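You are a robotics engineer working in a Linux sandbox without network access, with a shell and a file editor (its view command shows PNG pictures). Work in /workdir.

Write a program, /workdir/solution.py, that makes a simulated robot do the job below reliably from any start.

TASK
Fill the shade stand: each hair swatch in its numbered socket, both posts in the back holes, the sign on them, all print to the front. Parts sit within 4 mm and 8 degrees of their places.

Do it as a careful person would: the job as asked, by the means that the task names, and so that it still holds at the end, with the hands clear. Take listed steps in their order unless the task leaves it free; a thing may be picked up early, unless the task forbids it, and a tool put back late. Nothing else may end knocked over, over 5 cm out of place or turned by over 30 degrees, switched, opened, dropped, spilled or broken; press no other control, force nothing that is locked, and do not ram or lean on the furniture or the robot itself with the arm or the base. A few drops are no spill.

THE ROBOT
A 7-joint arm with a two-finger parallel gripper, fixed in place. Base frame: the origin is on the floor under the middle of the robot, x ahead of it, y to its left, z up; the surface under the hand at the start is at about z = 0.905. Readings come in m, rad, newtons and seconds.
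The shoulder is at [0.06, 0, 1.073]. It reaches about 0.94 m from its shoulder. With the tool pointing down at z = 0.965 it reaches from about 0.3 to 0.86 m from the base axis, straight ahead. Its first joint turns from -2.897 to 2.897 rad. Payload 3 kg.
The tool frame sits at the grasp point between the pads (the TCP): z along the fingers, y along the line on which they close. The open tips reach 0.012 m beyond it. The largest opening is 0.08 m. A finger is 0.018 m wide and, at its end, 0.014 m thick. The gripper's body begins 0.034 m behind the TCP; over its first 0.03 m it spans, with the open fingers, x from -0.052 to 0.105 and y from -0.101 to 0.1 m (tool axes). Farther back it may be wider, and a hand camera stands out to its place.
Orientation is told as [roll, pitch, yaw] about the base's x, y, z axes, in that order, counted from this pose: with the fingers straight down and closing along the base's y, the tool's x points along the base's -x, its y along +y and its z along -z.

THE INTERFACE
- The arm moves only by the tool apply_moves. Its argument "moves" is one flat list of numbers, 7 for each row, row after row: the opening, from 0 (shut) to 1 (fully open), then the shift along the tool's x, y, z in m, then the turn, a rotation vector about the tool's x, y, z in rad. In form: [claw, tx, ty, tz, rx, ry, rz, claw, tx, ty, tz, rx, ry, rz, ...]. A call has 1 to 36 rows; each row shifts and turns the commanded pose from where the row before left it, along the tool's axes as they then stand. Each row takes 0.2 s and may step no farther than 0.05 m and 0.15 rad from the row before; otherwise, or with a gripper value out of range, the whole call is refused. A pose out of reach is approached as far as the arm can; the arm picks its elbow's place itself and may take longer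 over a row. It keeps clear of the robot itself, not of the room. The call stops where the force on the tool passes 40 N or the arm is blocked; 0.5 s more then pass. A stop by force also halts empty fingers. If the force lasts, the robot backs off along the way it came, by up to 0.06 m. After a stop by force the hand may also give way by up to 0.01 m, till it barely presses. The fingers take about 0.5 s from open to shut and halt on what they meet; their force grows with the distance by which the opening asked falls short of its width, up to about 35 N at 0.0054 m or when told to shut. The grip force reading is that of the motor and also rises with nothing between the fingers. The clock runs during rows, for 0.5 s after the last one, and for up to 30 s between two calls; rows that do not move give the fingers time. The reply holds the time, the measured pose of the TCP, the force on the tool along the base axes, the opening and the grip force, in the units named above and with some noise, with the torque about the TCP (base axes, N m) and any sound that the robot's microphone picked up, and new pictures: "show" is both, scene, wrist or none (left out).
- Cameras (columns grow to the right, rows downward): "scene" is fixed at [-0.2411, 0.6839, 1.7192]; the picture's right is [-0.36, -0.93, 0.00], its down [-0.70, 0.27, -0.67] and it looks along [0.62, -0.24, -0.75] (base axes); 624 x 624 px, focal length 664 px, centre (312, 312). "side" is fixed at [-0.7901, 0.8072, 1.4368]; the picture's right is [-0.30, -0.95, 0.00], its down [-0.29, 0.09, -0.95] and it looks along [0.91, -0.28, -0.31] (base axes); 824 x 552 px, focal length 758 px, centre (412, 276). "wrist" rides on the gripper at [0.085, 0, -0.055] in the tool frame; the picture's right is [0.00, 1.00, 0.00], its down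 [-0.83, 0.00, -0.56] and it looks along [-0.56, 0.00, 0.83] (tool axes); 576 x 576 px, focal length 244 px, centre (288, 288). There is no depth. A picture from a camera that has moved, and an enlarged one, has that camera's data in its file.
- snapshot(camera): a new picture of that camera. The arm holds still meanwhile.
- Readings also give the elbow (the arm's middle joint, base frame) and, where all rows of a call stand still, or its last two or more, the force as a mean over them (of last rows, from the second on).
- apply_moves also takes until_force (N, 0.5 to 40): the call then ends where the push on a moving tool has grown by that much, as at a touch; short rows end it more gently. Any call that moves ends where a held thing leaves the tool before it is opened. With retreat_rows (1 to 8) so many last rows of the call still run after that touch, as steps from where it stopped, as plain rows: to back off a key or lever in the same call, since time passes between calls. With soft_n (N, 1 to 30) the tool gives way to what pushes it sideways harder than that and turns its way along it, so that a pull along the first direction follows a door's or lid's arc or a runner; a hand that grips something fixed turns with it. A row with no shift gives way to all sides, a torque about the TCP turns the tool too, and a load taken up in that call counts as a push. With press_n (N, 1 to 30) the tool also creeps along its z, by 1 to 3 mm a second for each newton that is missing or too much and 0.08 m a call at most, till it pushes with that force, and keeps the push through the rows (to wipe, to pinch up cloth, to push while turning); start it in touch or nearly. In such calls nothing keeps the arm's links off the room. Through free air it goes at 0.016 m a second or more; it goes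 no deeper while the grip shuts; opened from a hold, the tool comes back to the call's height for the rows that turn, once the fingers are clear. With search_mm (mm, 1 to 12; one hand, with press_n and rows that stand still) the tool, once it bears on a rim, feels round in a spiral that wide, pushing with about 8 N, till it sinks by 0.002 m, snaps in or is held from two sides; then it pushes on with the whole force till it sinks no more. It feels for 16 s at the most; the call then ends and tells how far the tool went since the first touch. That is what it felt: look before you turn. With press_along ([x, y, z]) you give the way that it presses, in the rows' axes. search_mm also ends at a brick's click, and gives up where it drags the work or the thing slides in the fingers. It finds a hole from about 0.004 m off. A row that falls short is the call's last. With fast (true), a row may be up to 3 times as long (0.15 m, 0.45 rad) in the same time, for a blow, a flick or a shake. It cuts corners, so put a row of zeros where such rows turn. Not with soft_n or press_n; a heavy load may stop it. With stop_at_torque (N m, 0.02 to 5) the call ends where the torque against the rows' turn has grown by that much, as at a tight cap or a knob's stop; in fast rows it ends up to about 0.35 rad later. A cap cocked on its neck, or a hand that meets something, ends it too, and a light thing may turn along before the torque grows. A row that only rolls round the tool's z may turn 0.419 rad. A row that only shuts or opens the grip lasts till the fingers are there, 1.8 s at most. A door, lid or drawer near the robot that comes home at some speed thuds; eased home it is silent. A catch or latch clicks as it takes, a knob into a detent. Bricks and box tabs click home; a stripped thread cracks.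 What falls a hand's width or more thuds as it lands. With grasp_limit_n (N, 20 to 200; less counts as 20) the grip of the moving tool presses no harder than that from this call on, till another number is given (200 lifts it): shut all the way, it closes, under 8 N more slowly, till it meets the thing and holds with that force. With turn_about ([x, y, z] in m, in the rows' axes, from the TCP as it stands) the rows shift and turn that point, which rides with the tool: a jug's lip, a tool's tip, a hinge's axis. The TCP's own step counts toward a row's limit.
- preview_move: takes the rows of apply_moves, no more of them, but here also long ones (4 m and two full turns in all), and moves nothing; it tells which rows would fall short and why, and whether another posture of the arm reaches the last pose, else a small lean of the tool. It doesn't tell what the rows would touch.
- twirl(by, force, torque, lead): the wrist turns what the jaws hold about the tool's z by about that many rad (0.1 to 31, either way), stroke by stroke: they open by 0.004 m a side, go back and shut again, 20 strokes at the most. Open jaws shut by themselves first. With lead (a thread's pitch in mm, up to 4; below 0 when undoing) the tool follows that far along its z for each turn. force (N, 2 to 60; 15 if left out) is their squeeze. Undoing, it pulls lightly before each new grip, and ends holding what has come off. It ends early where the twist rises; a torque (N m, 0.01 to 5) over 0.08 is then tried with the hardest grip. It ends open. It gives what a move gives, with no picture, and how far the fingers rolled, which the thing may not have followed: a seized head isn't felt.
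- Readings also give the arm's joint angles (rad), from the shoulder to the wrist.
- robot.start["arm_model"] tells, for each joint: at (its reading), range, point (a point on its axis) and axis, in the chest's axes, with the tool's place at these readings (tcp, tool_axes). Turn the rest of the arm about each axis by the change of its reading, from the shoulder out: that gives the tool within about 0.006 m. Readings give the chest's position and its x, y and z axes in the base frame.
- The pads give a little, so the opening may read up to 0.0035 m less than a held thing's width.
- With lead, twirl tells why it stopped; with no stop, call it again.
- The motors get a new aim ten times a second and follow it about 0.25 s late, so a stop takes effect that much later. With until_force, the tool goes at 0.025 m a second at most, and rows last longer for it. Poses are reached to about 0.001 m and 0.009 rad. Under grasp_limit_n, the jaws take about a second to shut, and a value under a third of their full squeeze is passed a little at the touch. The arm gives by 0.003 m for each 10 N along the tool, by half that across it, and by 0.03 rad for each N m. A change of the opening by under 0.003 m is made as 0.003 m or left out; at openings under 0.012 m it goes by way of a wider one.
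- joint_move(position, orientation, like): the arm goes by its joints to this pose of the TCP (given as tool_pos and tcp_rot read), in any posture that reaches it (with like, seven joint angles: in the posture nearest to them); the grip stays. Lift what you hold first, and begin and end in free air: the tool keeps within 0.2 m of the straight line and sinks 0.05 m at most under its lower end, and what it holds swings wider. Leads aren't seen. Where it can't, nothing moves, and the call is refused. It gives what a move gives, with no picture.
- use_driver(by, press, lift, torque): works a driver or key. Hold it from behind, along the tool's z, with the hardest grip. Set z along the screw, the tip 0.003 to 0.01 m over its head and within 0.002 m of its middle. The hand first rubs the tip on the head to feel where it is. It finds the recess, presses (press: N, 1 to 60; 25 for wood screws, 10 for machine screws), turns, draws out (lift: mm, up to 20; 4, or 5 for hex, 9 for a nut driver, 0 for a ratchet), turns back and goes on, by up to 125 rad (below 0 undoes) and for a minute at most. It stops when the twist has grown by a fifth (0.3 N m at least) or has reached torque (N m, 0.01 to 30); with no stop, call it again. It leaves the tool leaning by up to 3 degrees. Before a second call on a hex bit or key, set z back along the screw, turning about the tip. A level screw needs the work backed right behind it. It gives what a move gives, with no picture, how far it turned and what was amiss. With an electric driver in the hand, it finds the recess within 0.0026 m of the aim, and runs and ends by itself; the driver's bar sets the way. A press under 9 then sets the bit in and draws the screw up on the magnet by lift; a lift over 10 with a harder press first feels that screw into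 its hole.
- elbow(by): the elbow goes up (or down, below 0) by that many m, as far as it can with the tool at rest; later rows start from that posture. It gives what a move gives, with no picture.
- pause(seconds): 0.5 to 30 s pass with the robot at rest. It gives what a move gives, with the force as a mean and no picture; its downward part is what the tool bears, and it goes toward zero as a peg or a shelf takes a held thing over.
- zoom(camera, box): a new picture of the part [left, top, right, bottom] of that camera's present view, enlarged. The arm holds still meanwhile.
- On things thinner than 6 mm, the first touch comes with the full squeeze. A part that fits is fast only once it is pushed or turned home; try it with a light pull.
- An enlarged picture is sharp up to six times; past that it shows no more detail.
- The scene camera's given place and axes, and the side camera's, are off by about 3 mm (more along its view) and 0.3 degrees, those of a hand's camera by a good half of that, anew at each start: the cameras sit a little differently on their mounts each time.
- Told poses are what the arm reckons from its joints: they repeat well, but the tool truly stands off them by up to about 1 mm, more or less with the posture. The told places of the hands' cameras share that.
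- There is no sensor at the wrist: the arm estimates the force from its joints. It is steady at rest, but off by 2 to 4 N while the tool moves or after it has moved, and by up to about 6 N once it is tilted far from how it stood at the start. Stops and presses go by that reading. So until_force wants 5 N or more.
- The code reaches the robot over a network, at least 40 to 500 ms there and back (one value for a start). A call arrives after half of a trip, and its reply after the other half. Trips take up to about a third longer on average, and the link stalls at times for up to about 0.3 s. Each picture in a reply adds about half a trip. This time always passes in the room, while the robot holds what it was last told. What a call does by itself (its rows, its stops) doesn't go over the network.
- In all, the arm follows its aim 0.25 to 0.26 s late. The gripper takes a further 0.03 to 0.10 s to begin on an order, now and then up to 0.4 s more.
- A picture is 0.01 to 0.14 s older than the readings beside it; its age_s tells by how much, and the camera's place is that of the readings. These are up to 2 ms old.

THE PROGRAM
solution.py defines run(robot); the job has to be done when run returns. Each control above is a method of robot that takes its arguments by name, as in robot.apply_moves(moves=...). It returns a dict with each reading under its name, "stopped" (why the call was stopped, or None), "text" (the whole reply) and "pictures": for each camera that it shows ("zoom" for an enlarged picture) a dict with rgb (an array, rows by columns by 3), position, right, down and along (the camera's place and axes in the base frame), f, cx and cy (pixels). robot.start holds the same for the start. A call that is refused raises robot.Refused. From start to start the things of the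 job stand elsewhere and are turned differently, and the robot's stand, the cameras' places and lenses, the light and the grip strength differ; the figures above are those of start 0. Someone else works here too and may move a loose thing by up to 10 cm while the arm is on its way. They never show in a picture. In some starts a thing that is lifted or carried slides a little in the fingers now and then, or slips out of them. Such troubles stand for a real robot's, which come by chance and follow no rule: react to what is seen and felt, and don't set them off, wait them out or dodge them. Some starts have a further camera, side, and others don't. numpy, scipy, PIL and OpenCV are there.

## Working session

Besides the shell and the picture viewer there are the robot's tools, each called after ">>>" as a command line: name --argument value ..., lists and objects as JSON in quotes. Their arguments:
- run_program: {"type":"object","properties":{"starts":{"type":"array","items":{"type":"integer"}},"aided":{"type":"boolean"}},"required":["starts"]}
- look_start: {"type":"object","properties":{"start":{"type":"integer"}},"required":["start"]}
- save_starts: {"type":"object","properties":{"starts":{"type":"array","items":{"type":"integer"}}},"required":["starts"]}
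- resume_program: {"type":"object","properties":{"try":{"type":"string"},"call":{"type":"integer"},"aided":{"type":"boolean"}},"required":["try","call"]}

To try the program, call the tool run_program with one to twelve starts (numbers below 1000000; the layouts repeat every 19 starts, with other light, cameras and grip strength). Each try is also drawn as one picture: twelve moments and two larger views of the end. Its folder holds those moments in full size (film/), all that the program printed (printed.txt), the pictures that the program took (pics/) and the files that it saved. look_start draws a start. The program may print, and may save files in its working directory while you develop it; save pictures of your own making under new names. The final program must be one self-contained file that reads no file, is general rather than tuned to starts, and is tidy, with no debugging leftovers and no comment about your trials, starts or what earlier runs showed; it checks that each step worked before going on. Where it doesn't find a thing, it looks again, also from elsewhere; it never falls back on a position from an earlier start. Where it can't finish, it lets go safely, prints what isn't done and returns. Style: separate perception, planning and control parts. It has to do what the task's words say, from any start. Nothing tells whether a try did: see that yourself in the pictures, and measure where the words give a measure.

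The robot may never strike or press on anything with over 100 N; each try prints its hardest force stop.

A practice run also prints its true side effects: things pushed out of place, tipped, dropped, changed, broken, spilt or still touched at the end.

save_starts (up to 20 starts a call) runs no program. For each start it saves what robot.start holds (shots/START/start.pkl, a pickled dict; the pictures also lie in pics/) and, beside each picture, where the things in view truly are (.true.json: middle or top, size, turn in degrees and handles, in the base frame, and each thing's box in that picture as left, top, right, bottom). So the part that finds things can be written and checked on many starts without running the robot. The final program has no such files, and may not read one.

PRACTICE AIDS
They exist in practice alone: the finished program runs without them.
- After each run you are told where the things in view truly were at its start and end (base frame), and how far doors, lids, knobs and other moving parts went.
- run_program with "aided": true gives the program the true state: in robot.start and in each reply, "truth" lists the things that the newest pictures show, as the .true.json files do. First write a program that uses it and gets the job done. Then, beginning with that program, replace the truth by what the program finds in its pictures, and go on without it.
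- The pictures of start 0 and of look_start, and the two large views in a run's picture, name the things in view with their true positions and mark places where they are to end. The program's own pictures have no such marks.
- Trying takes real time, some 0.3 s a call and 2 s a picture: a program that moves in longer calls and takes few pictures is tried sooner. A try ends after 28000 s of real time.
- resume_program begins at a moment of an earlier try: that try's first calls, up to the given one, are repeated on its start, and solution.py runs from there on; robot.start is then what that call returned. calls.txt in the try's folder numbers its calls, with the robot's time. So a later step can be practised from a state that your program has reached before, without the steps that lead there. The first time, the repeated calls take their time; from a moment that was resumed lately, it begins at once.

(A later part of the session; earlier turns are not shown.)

```bash
cd /workdir; cat src/o_mover.py src/p_job.py
```

```text
class Mover:
    """Takes one part and sets it down elsewhere."""

    def __init__(self, arm, eyes, scene, scout):
        self.arm, self.eyes, self.scene, self.scout = arm, eyes, scene, scout

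    def bring(self, part, goals):
        """Brings the part to one of the goals; whatever goes wrong, the hand ends empty."""
        if not self.scout.confirm(part):
            raise Setback("it is not where it was")
        transfer = self.approach(part, goals)
        self.scout.glance(part)
        try:
            grip = self.take(part, transfer)
            try:
                self.put(part, grip, transfer.goal)
            except Setback:
                self.put_aside(part, grip)
                raise
        except Setback:
            part.failed_takes.append(transfer.take)
            raise
        self.scout.glance(part)

    def approach(self, part, goals):
        for transfer in itertools.islice(transfers(self.scene, part, goals), 10):
            self.arm.opening = transfer.opening
            if self.scout.go(approach_of(transfer.take), 8 * MM):
                return transfer
        raise Setback("the arm cannot get at it")

    def take(self, part, transfer):
        """Grips the part; returns the grip as it came about."""
        arm, planned = self.arm, transfer.grip
        reached = arm.follow([transfer.take], 5 * MM, within=0.8 * MM, until_force=9)
        if reached:
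            arm.set_opening(0)
        if not reached or not self.holds(planned):
            self.back_off(transfer.opening)
            raise Setback("the fingers did not close on it" if reached else "the fingers met something")
        held = inverse(arm.tool) @ transfer.take @ planned.held
        part.pose = None
        return Grip(moved(held, (planned.held - held)[1, 3] * Y), planned.width)

    def holds(self, grip):
        return self.arm.opening == 0 and -4 * MM < self.arm.width - grip.width < 3 * MM

    def back_off(self, opening):
        self.arm.set_opening(opening)
        self.arm.follow([approach_of(self.arm.tool)], CARRY / 2)

    def move(self, part, grip, waypoints, step, **guard):
        """Moves with the part in hand; tells whether nothing was in the way."""
        arrived = self.arm.follow(waypoints, step, **guard)
        part.last_seen = self.arm.tool @ grip.held
        if not self.holds(grip):
            raise Setback("it slipped out of the fingers")
        return arrived

    def put(self, part, grip, goal):
        way = carrying_route(part, grip, self.arm.tool, goal, self.scene.solid(), 0.5 * MM)
        if not way:
            raise Setback("there is no way to carry it")
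        if not self.move(part, grip, way[:1], CARRY / 2):
            raise Setback("it could not be lifted")
        self.arm.raise_elbow()
        if not self.move(part, grip, way[1:-1], CARRY):
            raise Setback("the hand was stopped while carrying it")
        self.insert(part, grip, goal)
        self.release(part, grip, goal.pose)

    def put_aside(self, part, grip):
        """Gets rid of a part that is still in the hand: into a spare seat, or else onto what is below."""
        solid = self.scene.solid()
        goals = (goal for goal in spare_goals(self.scene, part)
                 if carrying_route(part, grip, self.arm.tool, goal, solid, 2 * MM))
        for goal in itertools.islice(goals, 2):
            if self.holds(grip):
                with contextlib.suppress(Setback):
                    return self.put(part, grip, goal)
        if self.arm.width > 5 * MM:
            self.arm.follow([raised(self.arm.tool, TABLE_Z - self.arm.tool[2, 3])], CREEP, until_force=6)
            part.last_seen = self.arm.tool @ grip.held
        self.back_off(grip.width + 16 * MM)

    def release(self, part, grip, where):
        own, solid = Solid([(part.shape, where)]), self.scene.solid()
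        self.back_off(free_opening(self.arm.tool, grip.width, own, solid, 2 * MM) or grip.width + 6 * MM)
        part.pose = part.last_seen = where

    def insert(self, part, grip, goal):
        """Lowers the part into or onto its seat till it bears on the bottom."""
        for _ in range(3):
            put = grip.tool_for(goal.pose)
            if self.move(part, grip, [raised(put, goal.depth + 10 * MM)], CREEP, until_force=10):
                put = self.aim(part, grip, goal)
                self.move(part, grip, [raised(put, goal.depth + 3 * MM)], CREEP / 2, within=0.7 * MM, until_force=10)
                self.move(part, grip, [raised(put, -3 * MM)], CREEP / 2, until_force=15)
                left = self.arm.press_down(14) - put[2, 3]
                if left > goal.depth / 2:
                    left = self.arm.press_down(14, search_mm=3) - put[2, 3]
                if self.holds(grip) and abs(left) < 2.5 * MM:
                    return
            self.feel_slide(part, grip, goal)
        raise Setback("it would not go in")

    def aim(self, part, grip, goal):
        """The tool's pose for the goal, from a look at how the part sits in the fingers."""
        tool = self.arm.tool
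        view = self.eyes.look(apply(tool @ grip.held, part.shape.corners), 25)
        match = fit(part.shape, tool @ grip.held, [view], (0.6, 0.5, 0.6, 0.5, 0.6, 0.5), (1.5, 1),
                    self.scene.things(), about=tool)
        return goal.pose @ inverse(match.pose) @ tool if match.share > 0.6 else grip.tool_for(goal.pose)

    def feel_slide(self, part, grip, goal):
        """Sets the part on the rim beside its seat, to learn how far it has slid in the fingers."""
        arm = self.arm
        rim = raised(grip.tool_for(goal.pose @ pose(13 * MM * X)), goal.depth)
        height = rim[2, 3] + 30 * MM
        self.move(part, grip, [raised(tool, max(height - tool[2, 3], 0)) for tool in (arm.tool, rim)], CREEP)
        if not self.move(part, grip, [raised(rim, -8 * MM)], CREEP / 2, until_force=8):
            grip.held = inverse(rim) @ raised(rim @ grip.held, rim[2, 3] - arm.tool[2, 3])
        self.move(part, grip, [raised(arm.tool, 14 * MM)], CREEP)


class Job:
    """Decides what to do next, till all parts are home or nothing more can be done."""

    TRIES = 8

    def __init__(self, robot):
        self.arm, self.scene = Arm(robot), Scene()
        eyes = Eyes(robot, self.arm)
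        self.scout = Scout(self.arm, eyes, self.scene)
        self.mover = Mover(self.arm, eyes, self.scene, self.scout)
        self.rest = self.arm.tool

    def run(self):
        try:
            self.scout.survey()
            self.complete(SWATCH)
            self.complete(SWATCH, POST)
            if sum(map(self.scene.is_home, self.scene.of_kind(POST))) == len(POST_HOLES):
                self.complete(SWATCH, POST, SIGN)
            self.scout.go(self.rest)
        except Setback as setback:
            print(f"Stopped: {setback}.")
        self.report()

    def complete(self, *kinds):
        """Brings all parts of these kinds home, as an inspection confirms."""
        for _ in range(3):
            while self.step(self.open_parts(kinds)):
                pass
            self.scout.inspect()
            if not self.open_parts(kinds):
                return

    def open_parts(self, kinds):
        return [part for part in self.scene.of_kind(*kinds)
                if part.pose is not None and part.tries < self.TRIES and not self.scene.is_home(part)]

    def step(self, parts):
        """Makes the next move; tells whether there was one."""
        move = next_move(self.scene, parts)
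        if move:
            part, goals = move
            part.tries += 1
            try:
                self.mover.bring(part, goals)
            except Setback as setback:
                print(f"{part.name}: {setback}; looking again.")
                self.scout.relocate(part)
        return bool(move)

    def report(self):
        scene = self.scene
        undone = [f"{part.name} is not in its place" for part in scene.parts
                  if part.seat is None or not scene.is_home(part)]
        undone += [f"{count - len(scene.of_kind(kind))} x {kind.name} not found"
                   for kind, count in ((SWATCH, len(SOCKETS)), (POST, len(POST_HOLES)), (SIGN, 1))
                   if len(scene.of_kind(kind)) < count]
        print("Not done: " + "; ".join(undone) + "." if undone else "The stand is filled.")


def run(robot):
    Job(robot).run()
```

```bash
cd /workdir; cat src/c_perception.py
```

```text
# ======================================================================================
# Perception
# ======================================================================================

EDGE_CONTRAST = {"dark": (-1 / 3, -1 / 3, -1 / 3), "white": (0, 0.3, 0.7), "wood": (1, 0, -1)}


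class Camera:
    """What is learnt about one camera: how it sits on its mount, and its colour cast."""

    def __init__(self):
        self.offset = np.eye(4)
        self.white = None


class View:
    """One picture, with the place of its camera and the things that may hide others in it."""

    def __init__(self, picture, camera, hand=None):
        self.rgb = np.asarray(picture["rgb"], np.float32)
        self.f, self.middle = picture["f"], np.array([picture["cx"], picture["cy"]])
        self.size = np.array(self.rgb.shape[1::-1])
        axes = np.column_stack([picture[key] for key in ("right", "down", "along")])
        self.told = frame(*Rotation.from_matrix(axes).as_matrix().T, picture["position"])
        self.camera, self.hand = camera, hand
        self.maps = {}

    @property
    def pose(self):
        return self.told @ self.camera.offset

    @property
    def eye(self):
        return self.pose[:3, 3]

    def from_elsewhere(self, told):
        other = copy.copy(self)
        other.told = told
        return other

    def project(self, points):
        where = self.pose
        local = (points - where[:3, 3]) @ where[:3, :3]
        return self.middle + self.f * local[..., :2] / np.maximum(local[..., 2:], 1e-3)

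    def contains(self, pixels, margin=0.0):
        return ((pixels > margin) & (pixels < self.size - margin)).all(-1)

    def hidden(self, points, blockers=()):
        """Which points lie behind the hand or behind one of the placed shapes."""
        out = np.zeros(points.shape[:-1], bool)
        for shape, where in ([self.hand] if self.hand else []) + list(blockers):
            back = inverse(where)
            starts, eye = apply(back, points), apply(back, self.eye)
            for box in shape.boxes:
                if box.distance(eye) > 4 * MM:
                    out |= box.crossed(starts, eye, 0.5 * MM)
        return out

    def blended(self, points, tones, blockers):
        """Which points have, right behind them, another thing of their own material."""
        out = np.zeros(len(points), bool)
        beyond = points + unit(points - self.eye) * 0.3
        for shape, where in blockers:
            alike = [box for box in shape.boxes + shape.labels if box.tone in tones]
            for box in alike:
                back = inverse(where)
                out |= (tones == box.tone) & box.crossed(apply(back, points), apply(back, beyond), 0.5 * MM)
        return out


def sample(image, pixels):
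    """The image's values at these pixel places (..., 2)."""
    flat = pixels.reshape(-1, 2).astype(np.float32) - 0.5
    flat = np.concatenate([flat, np.zeros((-len(flat) % 1000, 2), np.float32)]).reshape(-1, 1000, 2)
    values = cv2.remap(image, flat, None, cv2.INTER_LINEAR, borderMode=cv2.BORDER_REPLICATE)
    count = pixels.size // 2
    return values.reshape(-1, *image.shape[2:])[:count].reshape(pixels.shape[:-1] + image.shape[2:])


class Edges:
    """The pieces of a shape's outline that a view should show, and where it does show them."""

    def __init__(self, view, shape, where, reach, blockers=()):
        self.view = view
        eye = apply(inverse(where), view.eye)
        shown, points, outward = (part[0] for part in shape.outline(eye[None]))
        shown = shown & shape.sharp
        for end in (-1, 0, 1):
            beside = points + end * shape.half + outward * 1.0 * MM
            beyond = beside + unit(beside - eye) * 0.3
            for box in shape.boxes:
                shown &= ~box.crossed(beside + unit(eye - beside) * 0.5 * MM, eye, -0.2 * MM)
                shown &= ~box.crossed(beside, beyond, -0.2 * MM) | (shape.tone != box.tone)
            world = apply(where, beside)
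            shown &= view.contains(view.project(world), 3) & ~view.hidden(world, blockers)
            shown &= ~view.blended(world, shape.tone, blockers)
        self.points, self.outward = points[shown], outward[shown]
        self.expected = int(shown.sum())
        self.pixels, self.normals = np.zeros((2, self.expected, 2))
        self.scale, self.weights = np.ones(self.expected), np.zeros(self.expected)
        if self.expected:
            self.measure(where, shape.half[shown], outward[shown], shape.tone[shown], reach)

    def measure(self, where, half, outward, tones, reach):
        view = self.view
        world = apply(where, self.points)
        centre = view.project(world)
        along = view.project(apply(where, self.points + half)) - centre
        normals = unit(along[:, ::-1] * (1, -1))
        out = view.project(apply(where, self.points + outward * MM)) - centre
        normals *= np.sign((normals * out).sum(-1, keepdims=True))
        self.scale = view.f / ((world - view.eye) @ view.pose[:3, 2])
        limit = np.maximum(reach * self.scale, 1.5)
        steps = np.arange(-np.ceil(limit.max()) - 5, np.ceil(limit.max()) + 5.1, 0.5)
        spread = np.linspace(-1, 1, 13)
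        pixels = (centre[:, None, None] + steps[:, None, None] * normals[:, None, None]
                  + spread[:, None] * along[:, None, None])
        profile = sample(view.rgb, pixels).mean(2)
        blur = 2 * np.clip(np.median(limit) / 8, 0.9, 2.0)
        fall = -gaussian_filter1d(profile, blur, axis=1, order=1) * blur * 2.5
        strength = np.linalg.norm(fall, axis=-1) / np.sqrt(3)
        for tone, mix in EDGE_CONTRAST.items():
            strength[tones == tone] = fall[tones == tone] @ mix
        peak = (strength >= np.roll(strength, 1, 1)) & (strength > np.roll(strength, -1, 1))
        nearness = np.clip(1 - 0.6 * (steps / limit[:, None]) ** 2, 0, 1)
        rank = np.sqrt(np.maximum(strength, 0)) * nearness * peak * (np.abs(steps) <= limit[:, None])
        best = np.clip(rank.argmax(1), 1, len(steps) - 2)
        rows = np.arange(len(best))
        before, top, after = (strength[rows, best + k] for k in (-1, 0, 1))
        offset = steps[best] + 0.25 * (after - before) / np.maximum(2 * top - before - after, 1e-6)
        floor = 1.5 + 0.025 * profile[rows, best].mean(-1)
        self.weights = np.clip((top / floor - 1) / 5, 0, 1) * (rank[rows, best] > 0)
        self.weights *= np.clip(np.linalg.norm(along, axis=1) / 6, 0.3, 1)
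        self.pixels = centre + np.where(self.weights > 0, offset, 0)[:, None] * normals
        self.normals = normals

    def misfit(self, where):
        """How far each piece lies from its edge in the picture, in metres at the thing."""
        error = self.view.project(apply(where, self.points)) - self.pixels
        return (error * self.normals).sum(-1) / self.scale

    def residuals(self, where, reach):
        """Misfits in units of their noise, levelled off for pieces that found a wrong edge."""
        noise = np.hypot(0.35 / self.scale, 0.1 * MM)
        knee = np.maximum(1.5 * noise, reach / 4)
        ratio = self.misfit(where) / knee
        share = min(1, 12 / max(self.expected, 1))  # the pieces of one view have errors in common
        return np.sign(ratio) * np.sqrt(share * self.weights * np.log1p(ratio ** 2)) * knee / noise

    def matched(self, where):
        near = np.abs(self.misfit(where)) < np.hypot(0.8 / self.scale, 0.35 * MM)
        return near & (self.weights > 0.1)


# A pose, with the share of its outline that the pictures show: in all, and in its least shown
# direction; `pieces` counts what they should show.
Match = collections.namedtuple("Match", "pose share weakest pieces")


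def merit(match):
    return match.share + match.weakest


def match_of(edge_sets, where):
    ways = np.concatenate([edges.outward for edges in edge_sets])
    found = ways[np.concatenate([edges.matched(where) for edges in edge_sets])]
    slack = 0.3 * np.eye(3)
    shares = np.linalg.eigvals(np.linalg.solve(ways.T @ ways + slack, found.T @ found + slack))
    return Match(where, len(found) / max(len(ways), 10), min(shares.real.min(), len(found) / 10), len(ways))


def fit(shape, start, views, spread, reaches, blockers=(), about=None):
    """Fits the shape's outline to the views; returns the match.

    `spread` tells how far the pose may differ from `start` (mm and degrees, in the frame
    `about`), `reaches` how far from the outline each round looks for edges (mm).
    """
    about = start @ pose(shape.centre) if about is None else about
    spread = np.array(spread) * np.repeat([MM, DEG], 3)
    free, local = spread > 0, inverse(about) @ start

    def place(values):
        step = np.zeros(6)
        step[free] = values * spread[free]
        return about @ pose(step[:3], step[3:]) @ local

    def residuals(values):
        where = place(values)
        return np.concatenate([edges.residuals(where, reach) for edges in edge_sets] + [values])

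    values = np.zeros(free.sum())
    for reach in np.array(reaches) * MM:
        edge_sets = [Edges(view, shape, place(values), reach, blockers) for view in views]
        values = least_squares(residuals, values, max_nfev=15).x
    edge_sets = [Edges(view, shape, place(values), 1.5 * MM, blockers) for view in views]
    return match_of(edge_sets, place(values))


def fit_freely(shape, guesses, views, blockers):
    """The best match near any of the rough guesses, with fresh starts around the best so far."""
    random, core = np.random.default_rng(0), pose(shape.boxes[len(shape.boxes) // 2].centre)

    def attempt(start, reaches):
        return fit(shape, start, views, (4, 4, 4, 6, 6, 12), reaches, blockers, about=start @ core)

    best = max((attempt(guess, (5, 3, 2, 1)) for guess in guesses), key=merit)
    for _ in range(30):
        if best.weakest < 0.8:
            step = pose(random.normal(size=3) * 1.8 * MM, random.normal(size=3) * (3, 3, 12) * DEG)
            best = max(best, attempt(best.pose @ core @ step @ inverse(core), (2.5, 1.5, 1)), key=merit)
    return best


def calibrate(camera, views, stand, reaches):
    """Finds how the camera sits on its mount, together with the stand's pose, from its outline.

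    In the match, `weakest` is the share in the view that agrees least.
    """
    spread = np.array([4, 4, 6, 6, 6, 6, 20, 20, 1, 50]) * MM

    def place(values):
        step = values * spread
        camera.offset = pose(step[:3], step[3:6])
        return stand @ pose(step[6:9], step[9] * Z)

    def residuals(values):
        where = place(values)
        return np.concatenate([edges.residuals(where, reach) for edges in edge_sets] + [values])

    values = np.zeros(10)
    for reach in np.array(reaches) * MM:
        where = place(values)
        edge_sets = [Edges(view, STAND, where, reach) for view in views]
        values = least_squares(residuals, values, max_nfev=20).x
    where = place(values)
    return match_of(edge_sets, where)._replace(weakest=min(match_of([edges], where).share for edges in edge_sets))
```

```bash
cd /workdir; cat src/d_search.py src/e_print.py
```

```text
FAR = 3.0
COLOUR_GRID = (26, 46, 46)


def colour_features(view):
    """Brightness, redness and yellowness of each pixel, free of exposure and colour cast."""
    if "features" not in view.maps:
        smooth = cv2.GaussianBlur(view.rgb, (0, 0), 1.0)
        grey = smooth.mean(-1)
        if view.camera.white is None:
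            low, high = np.percentile(grey, (55, 95))
            pale = (grey > low) & (grey < high) & (smooth.min(-1) > 0.65 * smooth.max(-1))
            view.camera.white = np.median(smooth[pale] / grey[pale, None], 0)
        red, green, blue = np.moveaxis(smooth / view.camera.white, -1, 0)
        total = red + green + blue + 15
        view.maps["features"] = (grey / np.percentile(grey, 75), (red - green) / total,
                                 ((red + green) / 2 - blue) / total)
    return view.maps["features"]


def ramp(values, zero, one):
    return np.clip((values - zero) / (one - zero), 0, 1)


def tone_map(view, tone):
    """How much each pixel looks like that material, from 0 to 1."""
    if tone not in view.maps:
        bright, red, yellow = colour_features(view)
        if tone == "dark":
            out = ramp(bright, 0.55, 0.35) * ramp(np.hypot(red, yellow), 0.12, 0.07)
        elif tone == "wood":
            out = (ramp(yellow, 0.04, 0.075) * ramp(yellow, 0.21, 0.16) * ramp(bright, 0.15, 0.3)
                   * ramp(np.abs(red - 0.47 * yellow), 0.04, 0.02))
        elif tone == "white":
            out = ramp(bright, 0.3, 0.6)
        view.maps[tone] = out.astype(np.float32)
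    return view.maps[tone]


def trace(view, fixtures=(), covers=()):
    """Notes for each pixel how far the view reaches, and which fixture's material it shows (0 for none).

    Pixels that show the hand or one of the `covers` are of no use and reach nowhere.
    """
    pixels = np.stack(np.meshgrid(*(np.arange(2, size + 2, 4) for size in view.size)), -1) - view.middle
    rays = unit(np.dstack([pixels, np.full(pixels.shape[:2], view.f)])) @ view.pose[:3, :3].T
    reach, material = np.full(pixels.shape[:2], FAR), np.zeros(pixels.shape[:2])
    for things, margin in ((fixtures, 0), (list(covers) + [view.hand] * bool(view.hand), 2.5 * MM)):
        for shape, where in things:
            eye, ends = apply(inverse(where), view.eye), apply(inverse(where), view.eye + FAR * rays)
            for box in shape.boxes:
                entry = FAR * box.entry(eye, ends, margin)
                first = (entry > 25 * MM) & (entry < reach)
                reach[first], material[first] = (0, 0) if margin else (entry[first], 1 + (box.tone == "wood"))
    for name, coarse in (("reach", reach), ("material", material)):
        view.maps[name] = np.kron(coarse, np.ones((4, 4)))[:view.size[1], :view.size[0]].astype(np.float32)


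def read_tone(view, tone, points):
    """How much these points look like that material, and whether they are in sight."""
    if "reach" not in view.maps:
        trace(view)
    pixels = view.project(points)
    seen = view.contains(pixels) & (np.linalg.norm(points - view.eye, axis=-1) < sample(view.maps["reach"], pixels) + 4 * MM)
    return np.array([sample(tone_map(view, tone), pixels) * seen, seen])


def colours_of(shape, where, views):
    """Colours of the shape's last block, as they may look in brighter, dimmer or glancing light."""
    random, box = np.random.default_rng(0), shape.boxes[-1]
    points = apply(where, box.centre + box.half * (random.uniform(-0.6, 0.6, (8000, 3)) + 0.3 * Z))
    colours = np.concatenate([sample(cv2.GaussianBlur(view.rgb, (0, 0), 2.0), view.project(points)) for view in views])
    gain, gloss = np.exp(random.normal(0.1, 0.3, (len(colours), 1))), random.exponential(6, (len(colours), 1))
    return np.clip(colours * gain + gloss, 0, 255)


def colour_cells(colours):
    """The cells of these colours in a grid of brightness and two hues."""
    red, green, blue = np.log(np.moveaxis(colours, -1, 0) + 8)
    axes = [(red + green + blue) / 0.45 - 13] + [np.arcsinh(hue / 0.15) / 0.14 + 22 for hue in (red - green, green - blue)]
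    return np.ravel_multi_index([axis.astype(int) for axis in axes], COLOUR_GRID, mode="clip")


def colour_shares(cells, blur):
    counts = np.bincount(cells.ravel(), minlength=np.prod(COLOUR_GRID)) / max(cells.size, 1)
    return gaussian_filter(counts.reshape(COLOUR_GRID), blur).ravel()


def mark_part(part, views, scene):
    """Maps in the views how much more each pixel looks like the part than like what is known to be there."""
    fixtures = scene.fixtures() + [(sign.shape, sign.pose) for sign in scene.of_kind(SIGN) if sign.pose is not None]
    for view in views:
        trace(view, fixtures, [thing for thing in scene.loose_things(but=part) if thing[0] is not SIGN.shape])
    smooth = np.array([cv2.GaussianBlur(view.rgb, (0, 0), 1.6) for view in views])
    cells, materials = colour_cells(smooth), np.array([view.maps["material"] for view in views])
    own, likeness = colour_shares(colour_cells(part.colours), 1.0), np.zeros(cells.shape, np.float32)
    for material in np.unique(materials):
        there = cells[materials == material]
        likeness[materials == material] = (own / (own + 2 * colour_shares(there, 0.6) + 1e-5))[there]
    for view, like, blue in zip(views, likeness, smooth[..., 2]):
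        view.maps[part.shape.boxes[-1].tone] = like
        view.maps["white"] = ramp(blue / np.percentile(blue, 80), 0.5, 1.2).astype(np.float32)


class Silhouette:
    """Scores many poses of a shape at once: its material inside the outline, and not outside."""

    def __init__(self, shape, views, pitch, halo):
        self.shape, self.views, self.halo = shape, views, halo
        self.inside = []
        for box in shape.boxes:
            counts = np.maximum(np.round(2 * box.half / pitch), 1)
            ticks = [(np.arange(n) + 0.5) / n * 2 - 1 for n in counts]
            ticks[2] = [1.0] if shape.labels else ticks[2]
            points = box.centre + np.stack(np.meshgrid(*ticks), -1).reshape(-1, 3) * box.half
            self.inside.append((box.tone, points))

    def fill(self, candidates, view):
        """The shares of each candidate that look right, and that are in sight."""
        total = np.concatenate([read_tone(view, tone, apply(candidates, points))
                                for tone, points in self.inside], -1).mean(-1)
        if self.shape.labels:
            labels = apply(candidates, np.array([label.centre for label in self.shape.labels]))
            facing = (unit(labels[:, 0] - view.eye) * candidates[:, :3, 1]).sum(-1) > 0.1
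            total[0] *= 1 + 0.5 * facing * read_tone(view, "white", labels)[0].mean(1)
        return total

    def spill(self, candidates, view):
        eyes = np.einsum("nji,nj->ni", candidates[:, :3, :3], view.eye - candidates[:, :3, 3])
        shown, points, outward = self.shape.outline(eyes)
        shown &= ~self.shape.printed
        beside = points + outward * self.halo
        for box in self.shape.boxes:
            shown &= ~box.crossed(eyes[:, None], 2 * beside - eyes[:, None])
        world = apply(candidates, beside)
        values = np.zeros((2, *shown.shape))
        for tone in {box.tone for box in self.shape.boxes}:
            pieces = self.shape.tone == tone
            values[:, :, pieces] = read_tone(view, tone, world[:, pieces])
        like, seen = (values * shown).sum(-1)
        return like / np.maximum(seen, 1)

    def score(self, candidates, quick=False):
        totals = np.zeros((2, len(candidates)))
        for start in range(0, len(candidates), 4000):
            part = slice(start, start + 4000)
            for view in self.views:
                like, seen = self.fill(candidates[part], view)
                totals[:, part] += like - (0 if quick else seen * self.spill(candidates[part], view)), seen
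        return totals[0] / (totals[1] + 0.2 * len(self.views))


def distinct(shape, candidates, scores, count, apart):
    """The best candidates whose corners lie apart from those of all better ones."""
    corners = apply(candidates, shape.corners[::3])
    scores, chosen = scores.copy(), []
    while len(chosen) < count and np.isfinite(scores.max()):
        chosen.append(scores.argmax())
        scores[np.linalg.norm(corners - corners[chosen[-1]], axis=-1).max(1) < apart] = -np.inf
    return chosen


def climb(score, shape, seeds, shift, turn, rounds=7, brood=40, shrink=0.72):
    """Improves each seed by ever smaller random steps, with these spreads along the base axes."""
    random = np.random.default_rng(0)
    seeds, rows = seeds.copy(), np.arange(len(seeds))
    for size in shrink ** np.arange(rounds):
        steps = random.normal(size=(brood, 6)) * np.r_[shift, turn] * size
        steps[0] = 0
        centres = apply(seeds, shape.centre[None])
        tries = np.repeat(seeds[:, None], brood, 1)
        tries[..., :3, 3] -= centres
        tries = poses(steps[:, :3], steps[:, 3:]) @ tries
        tries[..., :3, 3] += centres
        scores = score(tries.reshape(-1, 4, 4)).reshape(len(seeds), brood)
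        seeds, best = tries[rows, scores.argmax(1)], scores.max(1)
    return seeds, best


def misplacement(shape, candidates, supports):
    """How far each candidate sticks into the supports or hovers over them."""
    points = apply(candidates, shape.surface(25 * MM))
    gaps = [other.distance(apply(inverse(where), points)).min(1) for other, where in supports]
    return np.abs(np.min(gaps, 0))


def find_fallen(part, views, scene, centre, span, count):
    """Likely poses of a part that lies anyhow within `span` of `centre`, best first."""
    shape, box = part.shape, part.shape.boxes[-1]
    supports = [(COUNTER, scene.stand)] + [thing for thing in scene.things(but=part) if gap(thing[1], pose(centre))[0] < span + 0.2]
    mark_part(part, views, scene)
    ticks = np.arange(-span, span, 6 * MM)
    heights = TABLE_Z + np.arange(6, 135, 6) * MM
    spots = np.stack(np.meshgrid(centre[0] + ticks, centre[1] + ticks, heights), -1).reshape(-1, 3)
    like, seen = sum(read_tone(view, box.tone, spots) for view in views)
    spots = spots[np.argsort(-like / (seen + 1))[:600]]
    angles = np.array(list(itertools.product(range(0, 360, 20), (0, 25, 50, 72, 92, 112), (0, 90)))) * DEG
    turns = poses(np.zeros((len(angles), 3)), Rotation.from_euler("ZXZ", angles).as_rotvec()) @ pose(-box.centre)
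    candidates = np.concatenate([moved(turns, spot) for spot in spots])
    rough, fine = Silhouette(shape, views, 15 * MM, 5 * MM), Silhouette(shape, views, 7 * MM, 2.5 * MM)

    def score(tries, silhouette=fine, slack=2 * MM):
        return silhouette.score(tries) - np.maximum(misplacement(shape, tries, supports) - slack, 0) / (40 * MM)

    candidates = candidates[np.argsort(-rough.score(candidates, quick=True))[:8000]]
    seeds = candidates[distinct(shape, candidates, score(candidates, rough, 6 * MM), 5 * count, 14 * MM)]
    seeds, scores = climb(score, shape, seeds, [5 * MM] * 3, [14 * DEG] * 3, rounds=12, brood=30, shrink=0.82)
    return [(seeds[i], scores[i]) for i in distinct(shape, seeds, scores, count, 20 * MM)]


def find_standing(shape, views, centre, span, count, front=None):
    """Likely poses of a shape that stands on the counter within `span` of `centre`, best first.

    A shape that looks the same from behind is turned to face within a right angle of `front`.
    """
    ticks = np.arange(-span, span, 10 * MM)
    spots = np.stack(np.meshgrid(centre[0] + ticks, centre[1] + ticks, [centre[2]]), -1).reshape(-1, 3)
    like, seen = sum(read_tone(view, shape.boxes[0].tone, spots + Z * shape.centre[2]) for view in views)
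    spots = spots[like > 0.25 * (seen + 0.3)]
    if not len(spots):
        return []
    yaws = np.arange(-180, 180, 7.5) * DEG if front is None else front + np.arange(-90, 90, 7.5) * DEG
    candidates = poses(np.repeat(spots, len(yaws), 0), np.tile(yaws, len(spots))[:, None] * Z)
    rough = Silhouette(shape, views, 45 * MM, 12 * MM)
    candidates = candidates[np.argsort(-rough.score(candidates, quick=True))[:12000]]
    seeds = candidates[distinct(shape, candidates, rough.score(candidates), 12 * count, 25 * MM)]
    fine = Silhouette(shape, views, 20 * MM, 5 * MM)
    seeds, scores = climb(fine.score, shape, seeds, (8 * MM, 8 * MM, 0), (0, 0, 4 * DEG))
    return [seeds[i] for i in distinct(shape, seeds, scores, count, 25 * MM) if scores[i] > 0.15]


def face_picture(view, where, across, up, size, pitch=0.25 * MM):
    """The grey picture of a flat patch around the origin of `where`, seen square on."""
    columns, rows = (np.arange(-length / 2, length / 2, pitch) for length in size)
    points = columns[None, :, None] * across - rows[:, None, None] * up
    return sample(view.rgb, view.project(apply(where, points))).mean(-1)


def front_picture(view, kind, where):
    face = kind.face
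    return face_picture(view, where @ pose(face.centre), X, Z, 2 * face.half[::2])


def bears_print(picture):
    low, high = np.percentile(cv2.GaussianBlur(picture, (0, 0), 1.5), (4, 96))
    return high - low > 0.4 * high + 10


def glyph(picture, dark):
    """The print in a picture as a unit vector that is free of its place, size and contrast."""
    ink = cv2.GaussianBlur(picture, (0, 0), 1.0) * (-1 if dark else 1)
    ink = cv2.morphologyEx(ink, cv2.MORPH_TOPHAT, np.ones((35, 35) if dark else (45, 45)))
    full = max(np.percentile(ink, 97), 1)
    ink = ramp(ink, 0.3 * full, full).astype(np.float32) + 1e-6
    moments = cv2.moments(ink)
    centre = np.array([moments["m10"], moments["m01"]]) / moments["m00"]
    spread = np.sqrt(np.array([moments["mu20"], moments["mu02"]]) / moments["m00"])
    ticks = np.linspace(-2.3, 2.3, 32)
    even = sample(np.pad(ink, 1), np.stack(np.meshgrid(ticks, ticks), -1) * spread + centre + 1.5)
    even = cv2.GaussianBlur(even, (0, 0), 1.0).ravel()
    return unit(even - even.mean())


def socket_numerals(views, stand):
    """The numeral in front of each socket of the stand, from the view most nearly above it."""
    numerals = []
    for spot in NUMERALS:
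        where = stand @ pose(spot)
        view = min(views, key=lambda view: np.linalg.norm(view.eye - where[:3, 3]))
        numerals.append(glyph(face_picture(view, where, X, Y, (22 * MM, 15 * MM)), dark=False))
    return numerals


def match_numbers(prints, numerals):
    """For the glyphs that were read on each clip: the socket with that numeral, and their likeness."""
    likeness = np.array([np.mean(glyphs, 0) for glyphs in prints]) @ np.array(numerals).T
    clips, sockets = linear_sum_assignment(-likeness)
    return [(clip, socket, likeness[clip, socket]) for clip, socket in zip(clips, sockets)]
```

```bash
cd /workdir; cat dev/build.sh dev/hook.py dev/drop.py dev/collect.py dev/lib.py dev/cases.py dev/c7.py dev/c9.py dev/k33.py dev/ed.py; ls runs | tail -30; nproc
```

```text
#!/bin/bash
# usage: build.sh [extra dev files...]
cd /workdir; cat src/[a-z]_*.py "$@" > solution.py; python -m py_compile solution.py && wc -l solution.py


# ---- development recorder ----
import pickle as _pk, time as _tm, sys as _sys
class _Rec:
    def __init__(s, robot):
        s._r = robot; s.start = robot.start; s.Refused = robot.Refused; s.log = []; s._add('start', {}, robot.start)
    def _add(s, name, kw, r):
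        d = {k: v for k, v in r.items() if k != 'pictures'}
        d['pictures'] = {c: {k: v for k, v in p.items() if k != 'rgb'} for c, p in r.get('pictures', {}).items()}
        f = _sys._getframe(2); who = []
        while f and f.f_code.co_name not in ('run', '<module>'):
            who.append(f.f_code.co_name); f = f.f_back
        d['who'] = who[::-1]; d['notes'] = list(_NOTES); _NOTES.clear()
        s.log.append((name, kw, d))
        if 'truth' in r: _TRUTH[:] = r['truth']
    def __getattr__(s, name):
        f = getattr(s._r, name)
        def g(**kw):
            if _BEFORE: kw = _BEFORE[0](s, name, kw) or kw
            r = f(**kw); s._add(name, kw, r); return r
        return g
_TRUTH = []; _NOTES = []; _BEFORE = []
def _wrap(name, show):
    old = globals()[name]
    def new(*a, **k):
        out = old(*a, **k); _NOTES.append((name, _sys._getframe(1).f_code.co_name, show(a, k, out))); return out
    globals()[name] = new
_wrap('fit', lambda a, k, o: (a[1].copy(), o[0].copy(), o[1], {id(SWATCH.shape):'swatch',id(POST.shape):'post',id(SIGN.shape):'sign',id(HOLDER):'holder',id(STAND):'stand'}.get(id(a[0])), o[2], o[3]))
_wrap('calibrate', lambda a, k, o: (a[0].offset.copy(), o[0].copy(), o[1], o[2]))
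_wrap('match_numbers', lambda a, k, o: [(int(i), int(j), round(float(l), 2)) for i, j, l in o])
_run = run
def run(robot):
    rec = _Rec(robot); globals()['_REC'] = rec; t0 = _tm.process_time()
    try:
        _run(rec)
    finally:
        rec.log.append(('end', {}, dict(notes=list(_NOTES), who=[], pictures={})))
        _pk.dump(rec.log, open('log.pkl', 'wb')); print('cpu', round(_tm.process_time() - t0, 1), 'calls', len(rec.log))


# ---- forced drops ----
_rng = np.random.default_rng(); _DROP = {}
_put = Mover.put
def _new_put(self, part, grip, goal):
    n = _DROP.setdefault(('n', id(part)), 0); _DROP['n', id(part)] += 1
    if _want(part, n):
        way = carrying_route(part, grip, self.arm.tool, goal, self.scene.solid(), 0.5 * MM)
        path = subdivide([self.arm.tool] + way[:-1] + [raised(way[-1], goal.depth + 10 * MM)], 15 * MM, 0.1)
        k = int(_rng.integers(2, len(path)))
        if _rng.random() < 0.25: k = min(k, int(_rng.integers(2, 5)))
        if k > 30: self.arm.follow(path[1:k - 20], CARRY); path = [self.arm.tool] + path[k - 20:]; k = 21
        rows = np.array(self.arm.rows(path[:k + 1])).reshape(-1, 7); rows[-1, 0] = (grip.width + 5 * MM) / 0.08
        rows = np.r_[rows, [[rows[-1, 0], 0, 0, 0, 0, 0, 0]] * 3]
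        self.arm.reading = self.arm.robot.apply_moves(moves=rows.ravel().tolist())
        _NOTES.append(('dropped', part.name, (self.arm.tool @ grip.held).copy()))
        part.last_seen = self.arm.tool @ grip.held
        print('DROP', part.name, (apply(inverse(self.scene.stand), part.last_seen[:3, 3]) / MM).round())
        self.arm.robot.pause(seconds=1.0)
        self.arm.follow([raised(self.arm.tool, 25 * MM)]); self.arm.set_opening(0)
        raise Setback("it slipped out of the fingers")
    return _put(self, part, grip, goal)
Mover.put = _new_put
def _want(part, n):
    return n == 0 and _rng.random() < (0.5 if part.kind is POST else 0.33)
_colours = 'black brown red orange gold cream grey pink purple blue teal green'.split()
_reloc = Scout.relocate
def _new_reloc(self, part):
    if part.pose is not None: return _reloc(self, part)
    a = len(_REC.log); _reloc(self, part); b = len(_REC.log)
    name = _colours[int(part.name.split()[1]) - 1] + ' hair swatch' if part.kind is SWATCH else 'gold sign post' if part.kind is POST else 'black shade sign'
    ts = [t for l in _REC.log[a:] for t in l[2].get('truth', []) if t['name'] == name]
    known = [apply(p.pose, p.shape.centre) for p in self.scene.parts if p.pose is not None]
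    ts = [t for t in ts if min(np.linalg.norm(k - t['centre']) for k in known) > 0.006]
    t = min(ts, key=lambda t: np.linalg.norm(np.array(t['centre'][:2]) - part.last_seen[:2, 3])) if ts else None
    if t and t['centre'][2] > 0.9:
        self.look_around(np.array(t['centre']) + _rng.normal(size=3) * 0.003, 50 if part.kind is SWATCH else 70, 75, 190, 4)
    print('   lies', t and ((apply(inverse(self.scene.stand), np.array(t['centre'])) / MM).round(), t['tilt']))
    _NOTES.append(('case', part.name, dict(a=a, b=b, c=len(_REC.log), truth=t, last=part.last_seen, holders=list(self.scene.holders),
        parts=[(p.name, p.kind.name, p.pose, p.seat) for p in self.scene.parts])))
Scout.relocate = _new_reloc
import sys,pickle,glob,json,time
sys.path.insert(0,'/workdir/dev')
_src=''.join(open(f).read() for f in sorted(glob.glob('/workdir/src/[a-z]_*.py')))
open('/workdir/dev/_sol.py','w').write(_src)
from _sol import *
import _sol as S
from u import L,LP,save
from PIL import Image
np.set_printoptions(precision=3,suppress=True,linewidth=170)
def vortho(view,where,ax,ur,vr,res,grid=10,gamma=1.0,w=0):
    us=np.arange(ur[0],ur[1],res); vs=np.arange(vr[1],vr[0],-res)
    U,V=np.eye(3)[ax[0]],np.eye(3)[ax[1]]; W=np.eye(3)[3-ax[0]-ax[1]]
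    P=(us[None,:,None]*U+vs[:,None,None]*V+w*W)*MM
    q=view.project(apply(where,P)).astype(np.float32)-0.5
    im=cv2.remap(view.rgb,q[...,0],q[...,1],cv2.INTER_CUBIC).clip(0,255)
    im=(255*(im/255.)**gamma).astype(np.uint8)
    if grid:
        for u in np.arange(np.ceil(ur[0]/grid)*grid,ur[1],grid):
            x=int(round((u-ur[0])/res)); im[::4,min(x,im.shape[1]-1)]=(0,255,255); cv2.putText(im,f'{u:.0f}',(x+2,12),0,0.35,(255,255,0))
        for v in np.arange(np.ceil(vr[0]/grid)*grid,vr[1],grid):
            y=int(round((vr[1]-v)/res)); im[min(y,im.shape[0]-1),::4]=(0,255,255); cv2.putText(im,f'{v:.0f}',(2,y-2),0,0.35,(255,255,0))
    return im
def draw(view,items,k=1):
    im=cv2.resize(view.rgb.clip(0,255).astype(np.uint8),None,fx=k,fy=k,interpolation=cv2.INTER_CUBIC)
    for shape,where in items:
        eye=apply(inverse(where),view.eye); sh,pts,_=(p[0] for p in shape.outline(eye[None]))
        for p,h in zip(pts[sh],shape.half[sh]):
            a,b=(view.project(apply(where,np.array([p-h*.6,p+h*.6])))*k-0.5).clip(-5000,5000)*16
            cv2.line(im,tuple(int(x) for x in a),tuple(int(x) for x in b),(0,255,0),1,cv2.LINE_AA,4)
    return im
def grid(ims,cols,size=None):
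    if size: ims=[cv2.resize(i,None,fx=size/max(i.shape),fy=size/max(i.shape),interpolation=cv2.INTER_AREA) for i in ims]
    h=max(i.shape[0] for i in ims); w=max(i.shape[1] for i in ims)
    out=np.zeros((h*((len(ims)+cols-1)//cols),w*cols,3),np.uint8)
    for n,i in enumerate(ims): out[n//cols*h:n//cols*h+i.shape[0],n%cols*w:n%cols*w+i.shape[1]]=i
    return out
def load_keep(f):
    k=pickle.load(open(f,'rb')); cam=Camera(); cam.offset=k['offset']; V={}
    for tag,val in k.items():
        if isinstance(val,tuple) and len(val)==6:
            rgb,f_,mid,told,tool,width=val
            v=View(dict(rgb=rgb,f=f_,cx=mid[0],cy=mid[1],right=told[:3,0],down=told[:3,1],along=told[:3,2],position=told[:3,3]),cam,(hand_shape(width),tool)); V[tag]=v
    colour_features(V['top'])
    return k,V
def u8(v): return v.rgb.clip(0,255).astype(np.uint8)
import os
class Run:
    def __init__(s,d):
        if not d.startswith('/'): d=sorted(glob.glob(f'/workdir/runs/{d}'))[-1]
        s.d=d; s.log=pickle.load(open(d+'/log.pkl','rb')); s.cams={c:Camera() for c in s.log[0][2]['pictures']}
        fs=sorted(glob.glob(d+'/pics/*.png'),key=lambda f:(int(os.path.basename(f).split('_')[0]),f)); s.files={}
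        for i,l in enumerate(s.log):
            for c in sorted(l[2]['pictures']):
                if fs: s.files[i,c]=fs.pop(0)
        s.mount=None; s.first={c:s.view(0,c) for c in s.cams}; s.mount=inverse(s.tool(0))@s.first['wrist'].told
        for v in s.first.values(): colour_features(v)
        s.shots=[i for i,l in enumerate(s.log) if l[0] in('zoom','snapshot')]
        s.stand=s.offset=None
        for l in s.log:
            for n in l[2]['notes']:
                if n[0]=='calibrate' and s.stand is None: s.offset,s.stand=n[2][:2]
    def calibrated(s): s.cams['wrist'].offset=s.offset; return s
    def reading(s,i):
        while 'tool_pos' not in s.log[i][2]: i-=1
        return s.log[i][2]
    def tool(s,i):
        r=s.reading(i); return pose(r['tool_pos'],Rotation.from_euler('xyz',r['tcp_rot']).as_rotvec())@TOOL_DOWN
    def truth(s,i):
        while 'truth' not in s.log[i][2]: i-=1
        return s.log[i][2]['truth']
    def picture(s,i,key):
        p=dict(s.log[i][2]['pictures'][key]); p['rgb']=np.array(Image.open(s.files[i,key]).convert('RGB')); return p
    def view(s,i,key=None):
        name,kw,r=s.log[i]; cam=key or kw['camera']; key=key or list(r['pictures'])[0]
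        v=View(s.picture(i,key),s.cams[cam])
        v.hand=(hand_shape(s.reading(i)['width']),v.told@inverse(s.mount) if cam=='wrist' and s.mount is not None else s.tool(i))
        return v
def tpose(t,z): return pose(t['centre'][:2]+[z],(0,0,t['yaw']*DEG))
def true_holders(T):
    T={t['name']:t for t in T}
    return [tpose(T[n],0.905)@pose((du,0.044,0)) for n,du in (('green hair swatch',0.022),('black hair swatch',-0.022))]
def g8(m): return np.repeat((m.clip(0,1)*255).astype(np.uint8)[...,None],3,-1)
def draw_edges(view,shape,where,blockers=(),k=1,crop=None,reach=1.5):
    e=Edges(view,shape,where,reach*MM,blockers); im=cv2.resize(u8(view),None,fx=k,fy=k,interpolation=cv2.INTER_CUBIC)
    if e.expected:
        ok=(np.abs(e.misfit(where))<np.hypot(0.8/e.scale,0.35*MM))&(e.weights>0.1)
        for p,q,o in zip(view.project(apply(where,e.points)),e.pixels,ok):
            cv2.circle(im,tuple(int(x) for x in (p*k-0.5)*16),24,(0,255,0) if o else (255,0,0),-1,cv2.LINE_AA,4)
            if not o: cv2.circle(im,tuple(int(x) for x in (q*k-0.5)*16),16,(0,255,255),-1,cv2.LINE_AA,4)
    if crop is not None:
        p=view.project(apply(where,shape.corners))*k; a=np.maximum(p.min(0)-crop,0).astype(int); b=(p.max(0)+crop).astype(int); im=im[a[1]:b[1],a[0]:b[0]]
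    return im
from lib import *
def cases(pattern='014_*'):
    out=[]
    for d in sorted(glob.glob('/workdir/runs/'+pattern)):
        R=Run(d).calibrated()
        for l in R.log:
            for n in l[2]['notes']:
                if n[0]=='case': out.append((R,n[1],n[2]))
    return out
if __name__=='__main__':
    for k,(R,name,c) in enumerate(cases()):
        t=c['truth']
        print(k,R.d[-8:],name,c['a'],c['b'],c['c'],t and ((apply(inverse(R.stand),np.array(t['centre']))/MM).round(),t['tilt'],t['yaw']))
    print(t)
KINDS={'swatch':SWATCH,'post':POST,'sign':SIGN}
def last_confirm(R,a):
    for i in range(a,0,-1):
        for n in R.log[i][2]['notes']:
            if n[0]=='fit' and n[1]=='match' and 'confirm' in R.log[i-1][2]['who'] and 'bring' in R.log[i-1][2]['who']:
                return R.view(i-1),n[2][1]
def case_scene(R,name,c):
    sc=Scene(); sc.stand=R.stand; sc.holders=c['holders']; sc.surveyed=True
    for n,k,p,s in c['parts']:
        q=Part(KINDS[k],p); q.name=n; q.seat=s; sc.parts.append(q)
        if n==name: part=q
    part.last_seen=c['last']
    return sc,part
def wide(R,c): return [R.view(i) for i in R.shots if c['a']<=i<c['b'] and 'look_around' in R.log[i][2]['who']]
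def close(R,c): return [R.view(i) for i in R.shots if c['b']<=i<c['c']]
from k32 import order,scene_of
def learn(R,part):
    sc0=scene_of(R.truth(0),R.stand)
    if part.kind is SWATCH: p0=sc0.parts[int(part.name.split()[1])-1].pose
    else: p0=sc0.parts[12+('right' in part.name)].pose
    sh=[i for i in R.shots if 'measure_holder' in R.log[i][2]['who']]
    i=min(sh[::2],key=lambda i:np.linalg.norm(R.view(i).eye-p0[:3,3])); j=sh[sh.index(i)+1]
    part.colours=colours_of(part.shape,p0,[R.view(i),R.view(j)])
def usable(c): return c['truth'] and c['truth']['centre'][2]>0.9
from cases import *
C=cases(); ims=[]; found=pickle.load(open('found.pkl','rb')); res={}
for k,F in found.items():
    R,name,c=C[k]; sc,part=case_scene(R,name,c); V=wide(R,c); W=close(R,c); at=np.array(c['truth']['centre']); t0=time.time(); o=[]
    m=fit_freely(part.shape,[p for p,s in F],W,sc.things(part)); res[k]=m.pose
    o.append(f"e{np.linalg.norm(apply(m.pose,part.shape.centre)-at)/MM:.1f} t{np.arccos(m.pose[2,2])/DEG:.0f} roll{np.arcsin(abs(m.pose[2,0]))/DEG:.0f} sh{m.share:.2f}/{m.weakest:.2f}")
    im=draw_edges(W[0],part.shape,m.pose,sc.things(part)); cv2.putText(im,f'{k}',(5,30),0,1,(255,0,0),2); ims.append(im)
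    print(k,name,c['truth']['tilt'],round(time.time()-t0,1),' | '.join(o),flush=True)
save("a.png",grid(ims,6,310)); pickle.dump(res,open('fitted.pkl','wb'))
from cases import *
def describe(sc,p,tr):
    h=inverse(tr.grip.held); put=tr.grip.tool_for(tr.goal.pose)
    return f"[z{h[2,3]/MM:.0f} a{np.hypot(*h[:2,3])/MM:.0f} w{tr.grip.width/MM:.0f} o{tr.opening/MM:.0f} lean{lean_of(tr.take)/DEG:.0f}/{lean_of(put)/DEG:.0f} gap{hand_gap(tr.opening,tr.take,sc.solid(p))/MM:.0f}/{hand_gap(tr.grip.width+6*MM,put,sc.solid(p))/MM:.0f} d{tr.goal.depth/MM:.0f}]"
def simulate(sc,part):
    out=[]
    for kinds in ((SWATCH,),(SWATCH,POST),(SWATCH,POST,SIGN)):
        while not sc.is_home(part) and (mv:=next_move(sc,[p for p in sc.of_kind(*kinds) if not sc.is_home(p)])) and len(out)<25:
            p,goals=mv[:2]
            if not goals:
                d=next(drags(sc,p)); out.append(f"DRAG{((d.shift@sc.stand[:3,:3])[:2]/MM).round()} lean{lean_of(d.touch)/DEG:.0f}"); w=moved(p.pose,d.shift); p.pose=p.last_seen=raised(w,TABLE_Z-apply(w,p.shape.corners)[:,2].min()); p.tries+=1; continue
            tr=next(transfers(sc,p,goals)); d=describe(sc,p,tr); p.pose=p.last_seen=tr.goal.pose; p.tries+=1
            out.append(d if p is part else p.name.split()[-1]+('' if sc.is_home(p) else '*'))
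    return out
if __name__=='__main__':
  C=cases(); res=pickle.load(open('fitted.pkl','rb'))
  for k,where in res.items():
    if sys.argv[1:] and str(k) not in sys.argv[1:]: continue
    R,name,c=C[k]; sc,part=case_scene(R,name,c); part.pose=part.last_seen=where; sc.parts=[p for p in sc.parts if p.pose is not None]; t0=time.time()
    out=simulate(sc,part)
    print(k,name,round(time.time()-t0),sc.is_home(part),' '.join(out),flush=True)
from k32 import *
for d in sorted(glob.glob('/workdir/runs/0[01][09]_*')):
    R=Run(d)
    if R.stand is None or d[-11:] in('/009_start0','/009_start2','/009_start3','/009_start4','/009_start5'): continue
    sc=scene_of(R.truth(0),R.stand); out=[]; t0=time.time()
    for kinds in ((SWATCH,),(POST,),(SIGN,)):
      while (mv:=next_move(sc,[p for p in sc.of_kind(*kinds) if not sc.is_home(p)])) and len(out)<25:
        p,goals=mv; tr=next(transfers(sc,p,goals))
        cl=hand_gap(tr.opening,tr.take,sc.solid(p))/MM; cp=hand_gap(tr.grip.width+6*MM,tr.grip.tool_for(tr.goal.pose),sc.solid(p))/MM
        p.pose=tr.goal.pose
        out.append(p.name[:4]+('' if sc.is_home(p) else '*')+(f"({lean_of(tr.take)/DEG:.0f}°,{cl:.0f}/{cp:.0f})" if lean_of(tr.take)>12*DEG or min(cl,cp)<7 else ''))
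    print(d[-8:],round(time.time()-t0,1),' '.join(out),all(sc.is_home(p) for p in sc.parts))
def sub(f,a,b,n=1):
    f='/workdir/src/'+f if not f.startswith('/') else f
    s=open(f).read(); assert s.count(a)>=1,(f,a); open(f,'w').write(s.replace(a,b) if n==0 else s.replace(a,b,n))
def cut(f,a,b,new):
    f='/workdir/src/'+f if not f.startswith('/') else f
    s=open(f).read(); i=s.index(a); j=s.index(b,i+1) if b else len(s); open(f,'w').write(s[:i]+new+s[j:])
010_start11
010_start12
010_start13
010_start2
010_start3
010_start4
010_start5
010_start9
011_start0
011_start12
011_start14
011_start3
012_start1
012_start15
012_start16
012_start17
012_start18
012_start2
012_start5
012_start6
012_start8
013_start18
014_start1
014_start11
014_start13
014_start16
014_start2
014_start5
014_start8
014_start9
2
```

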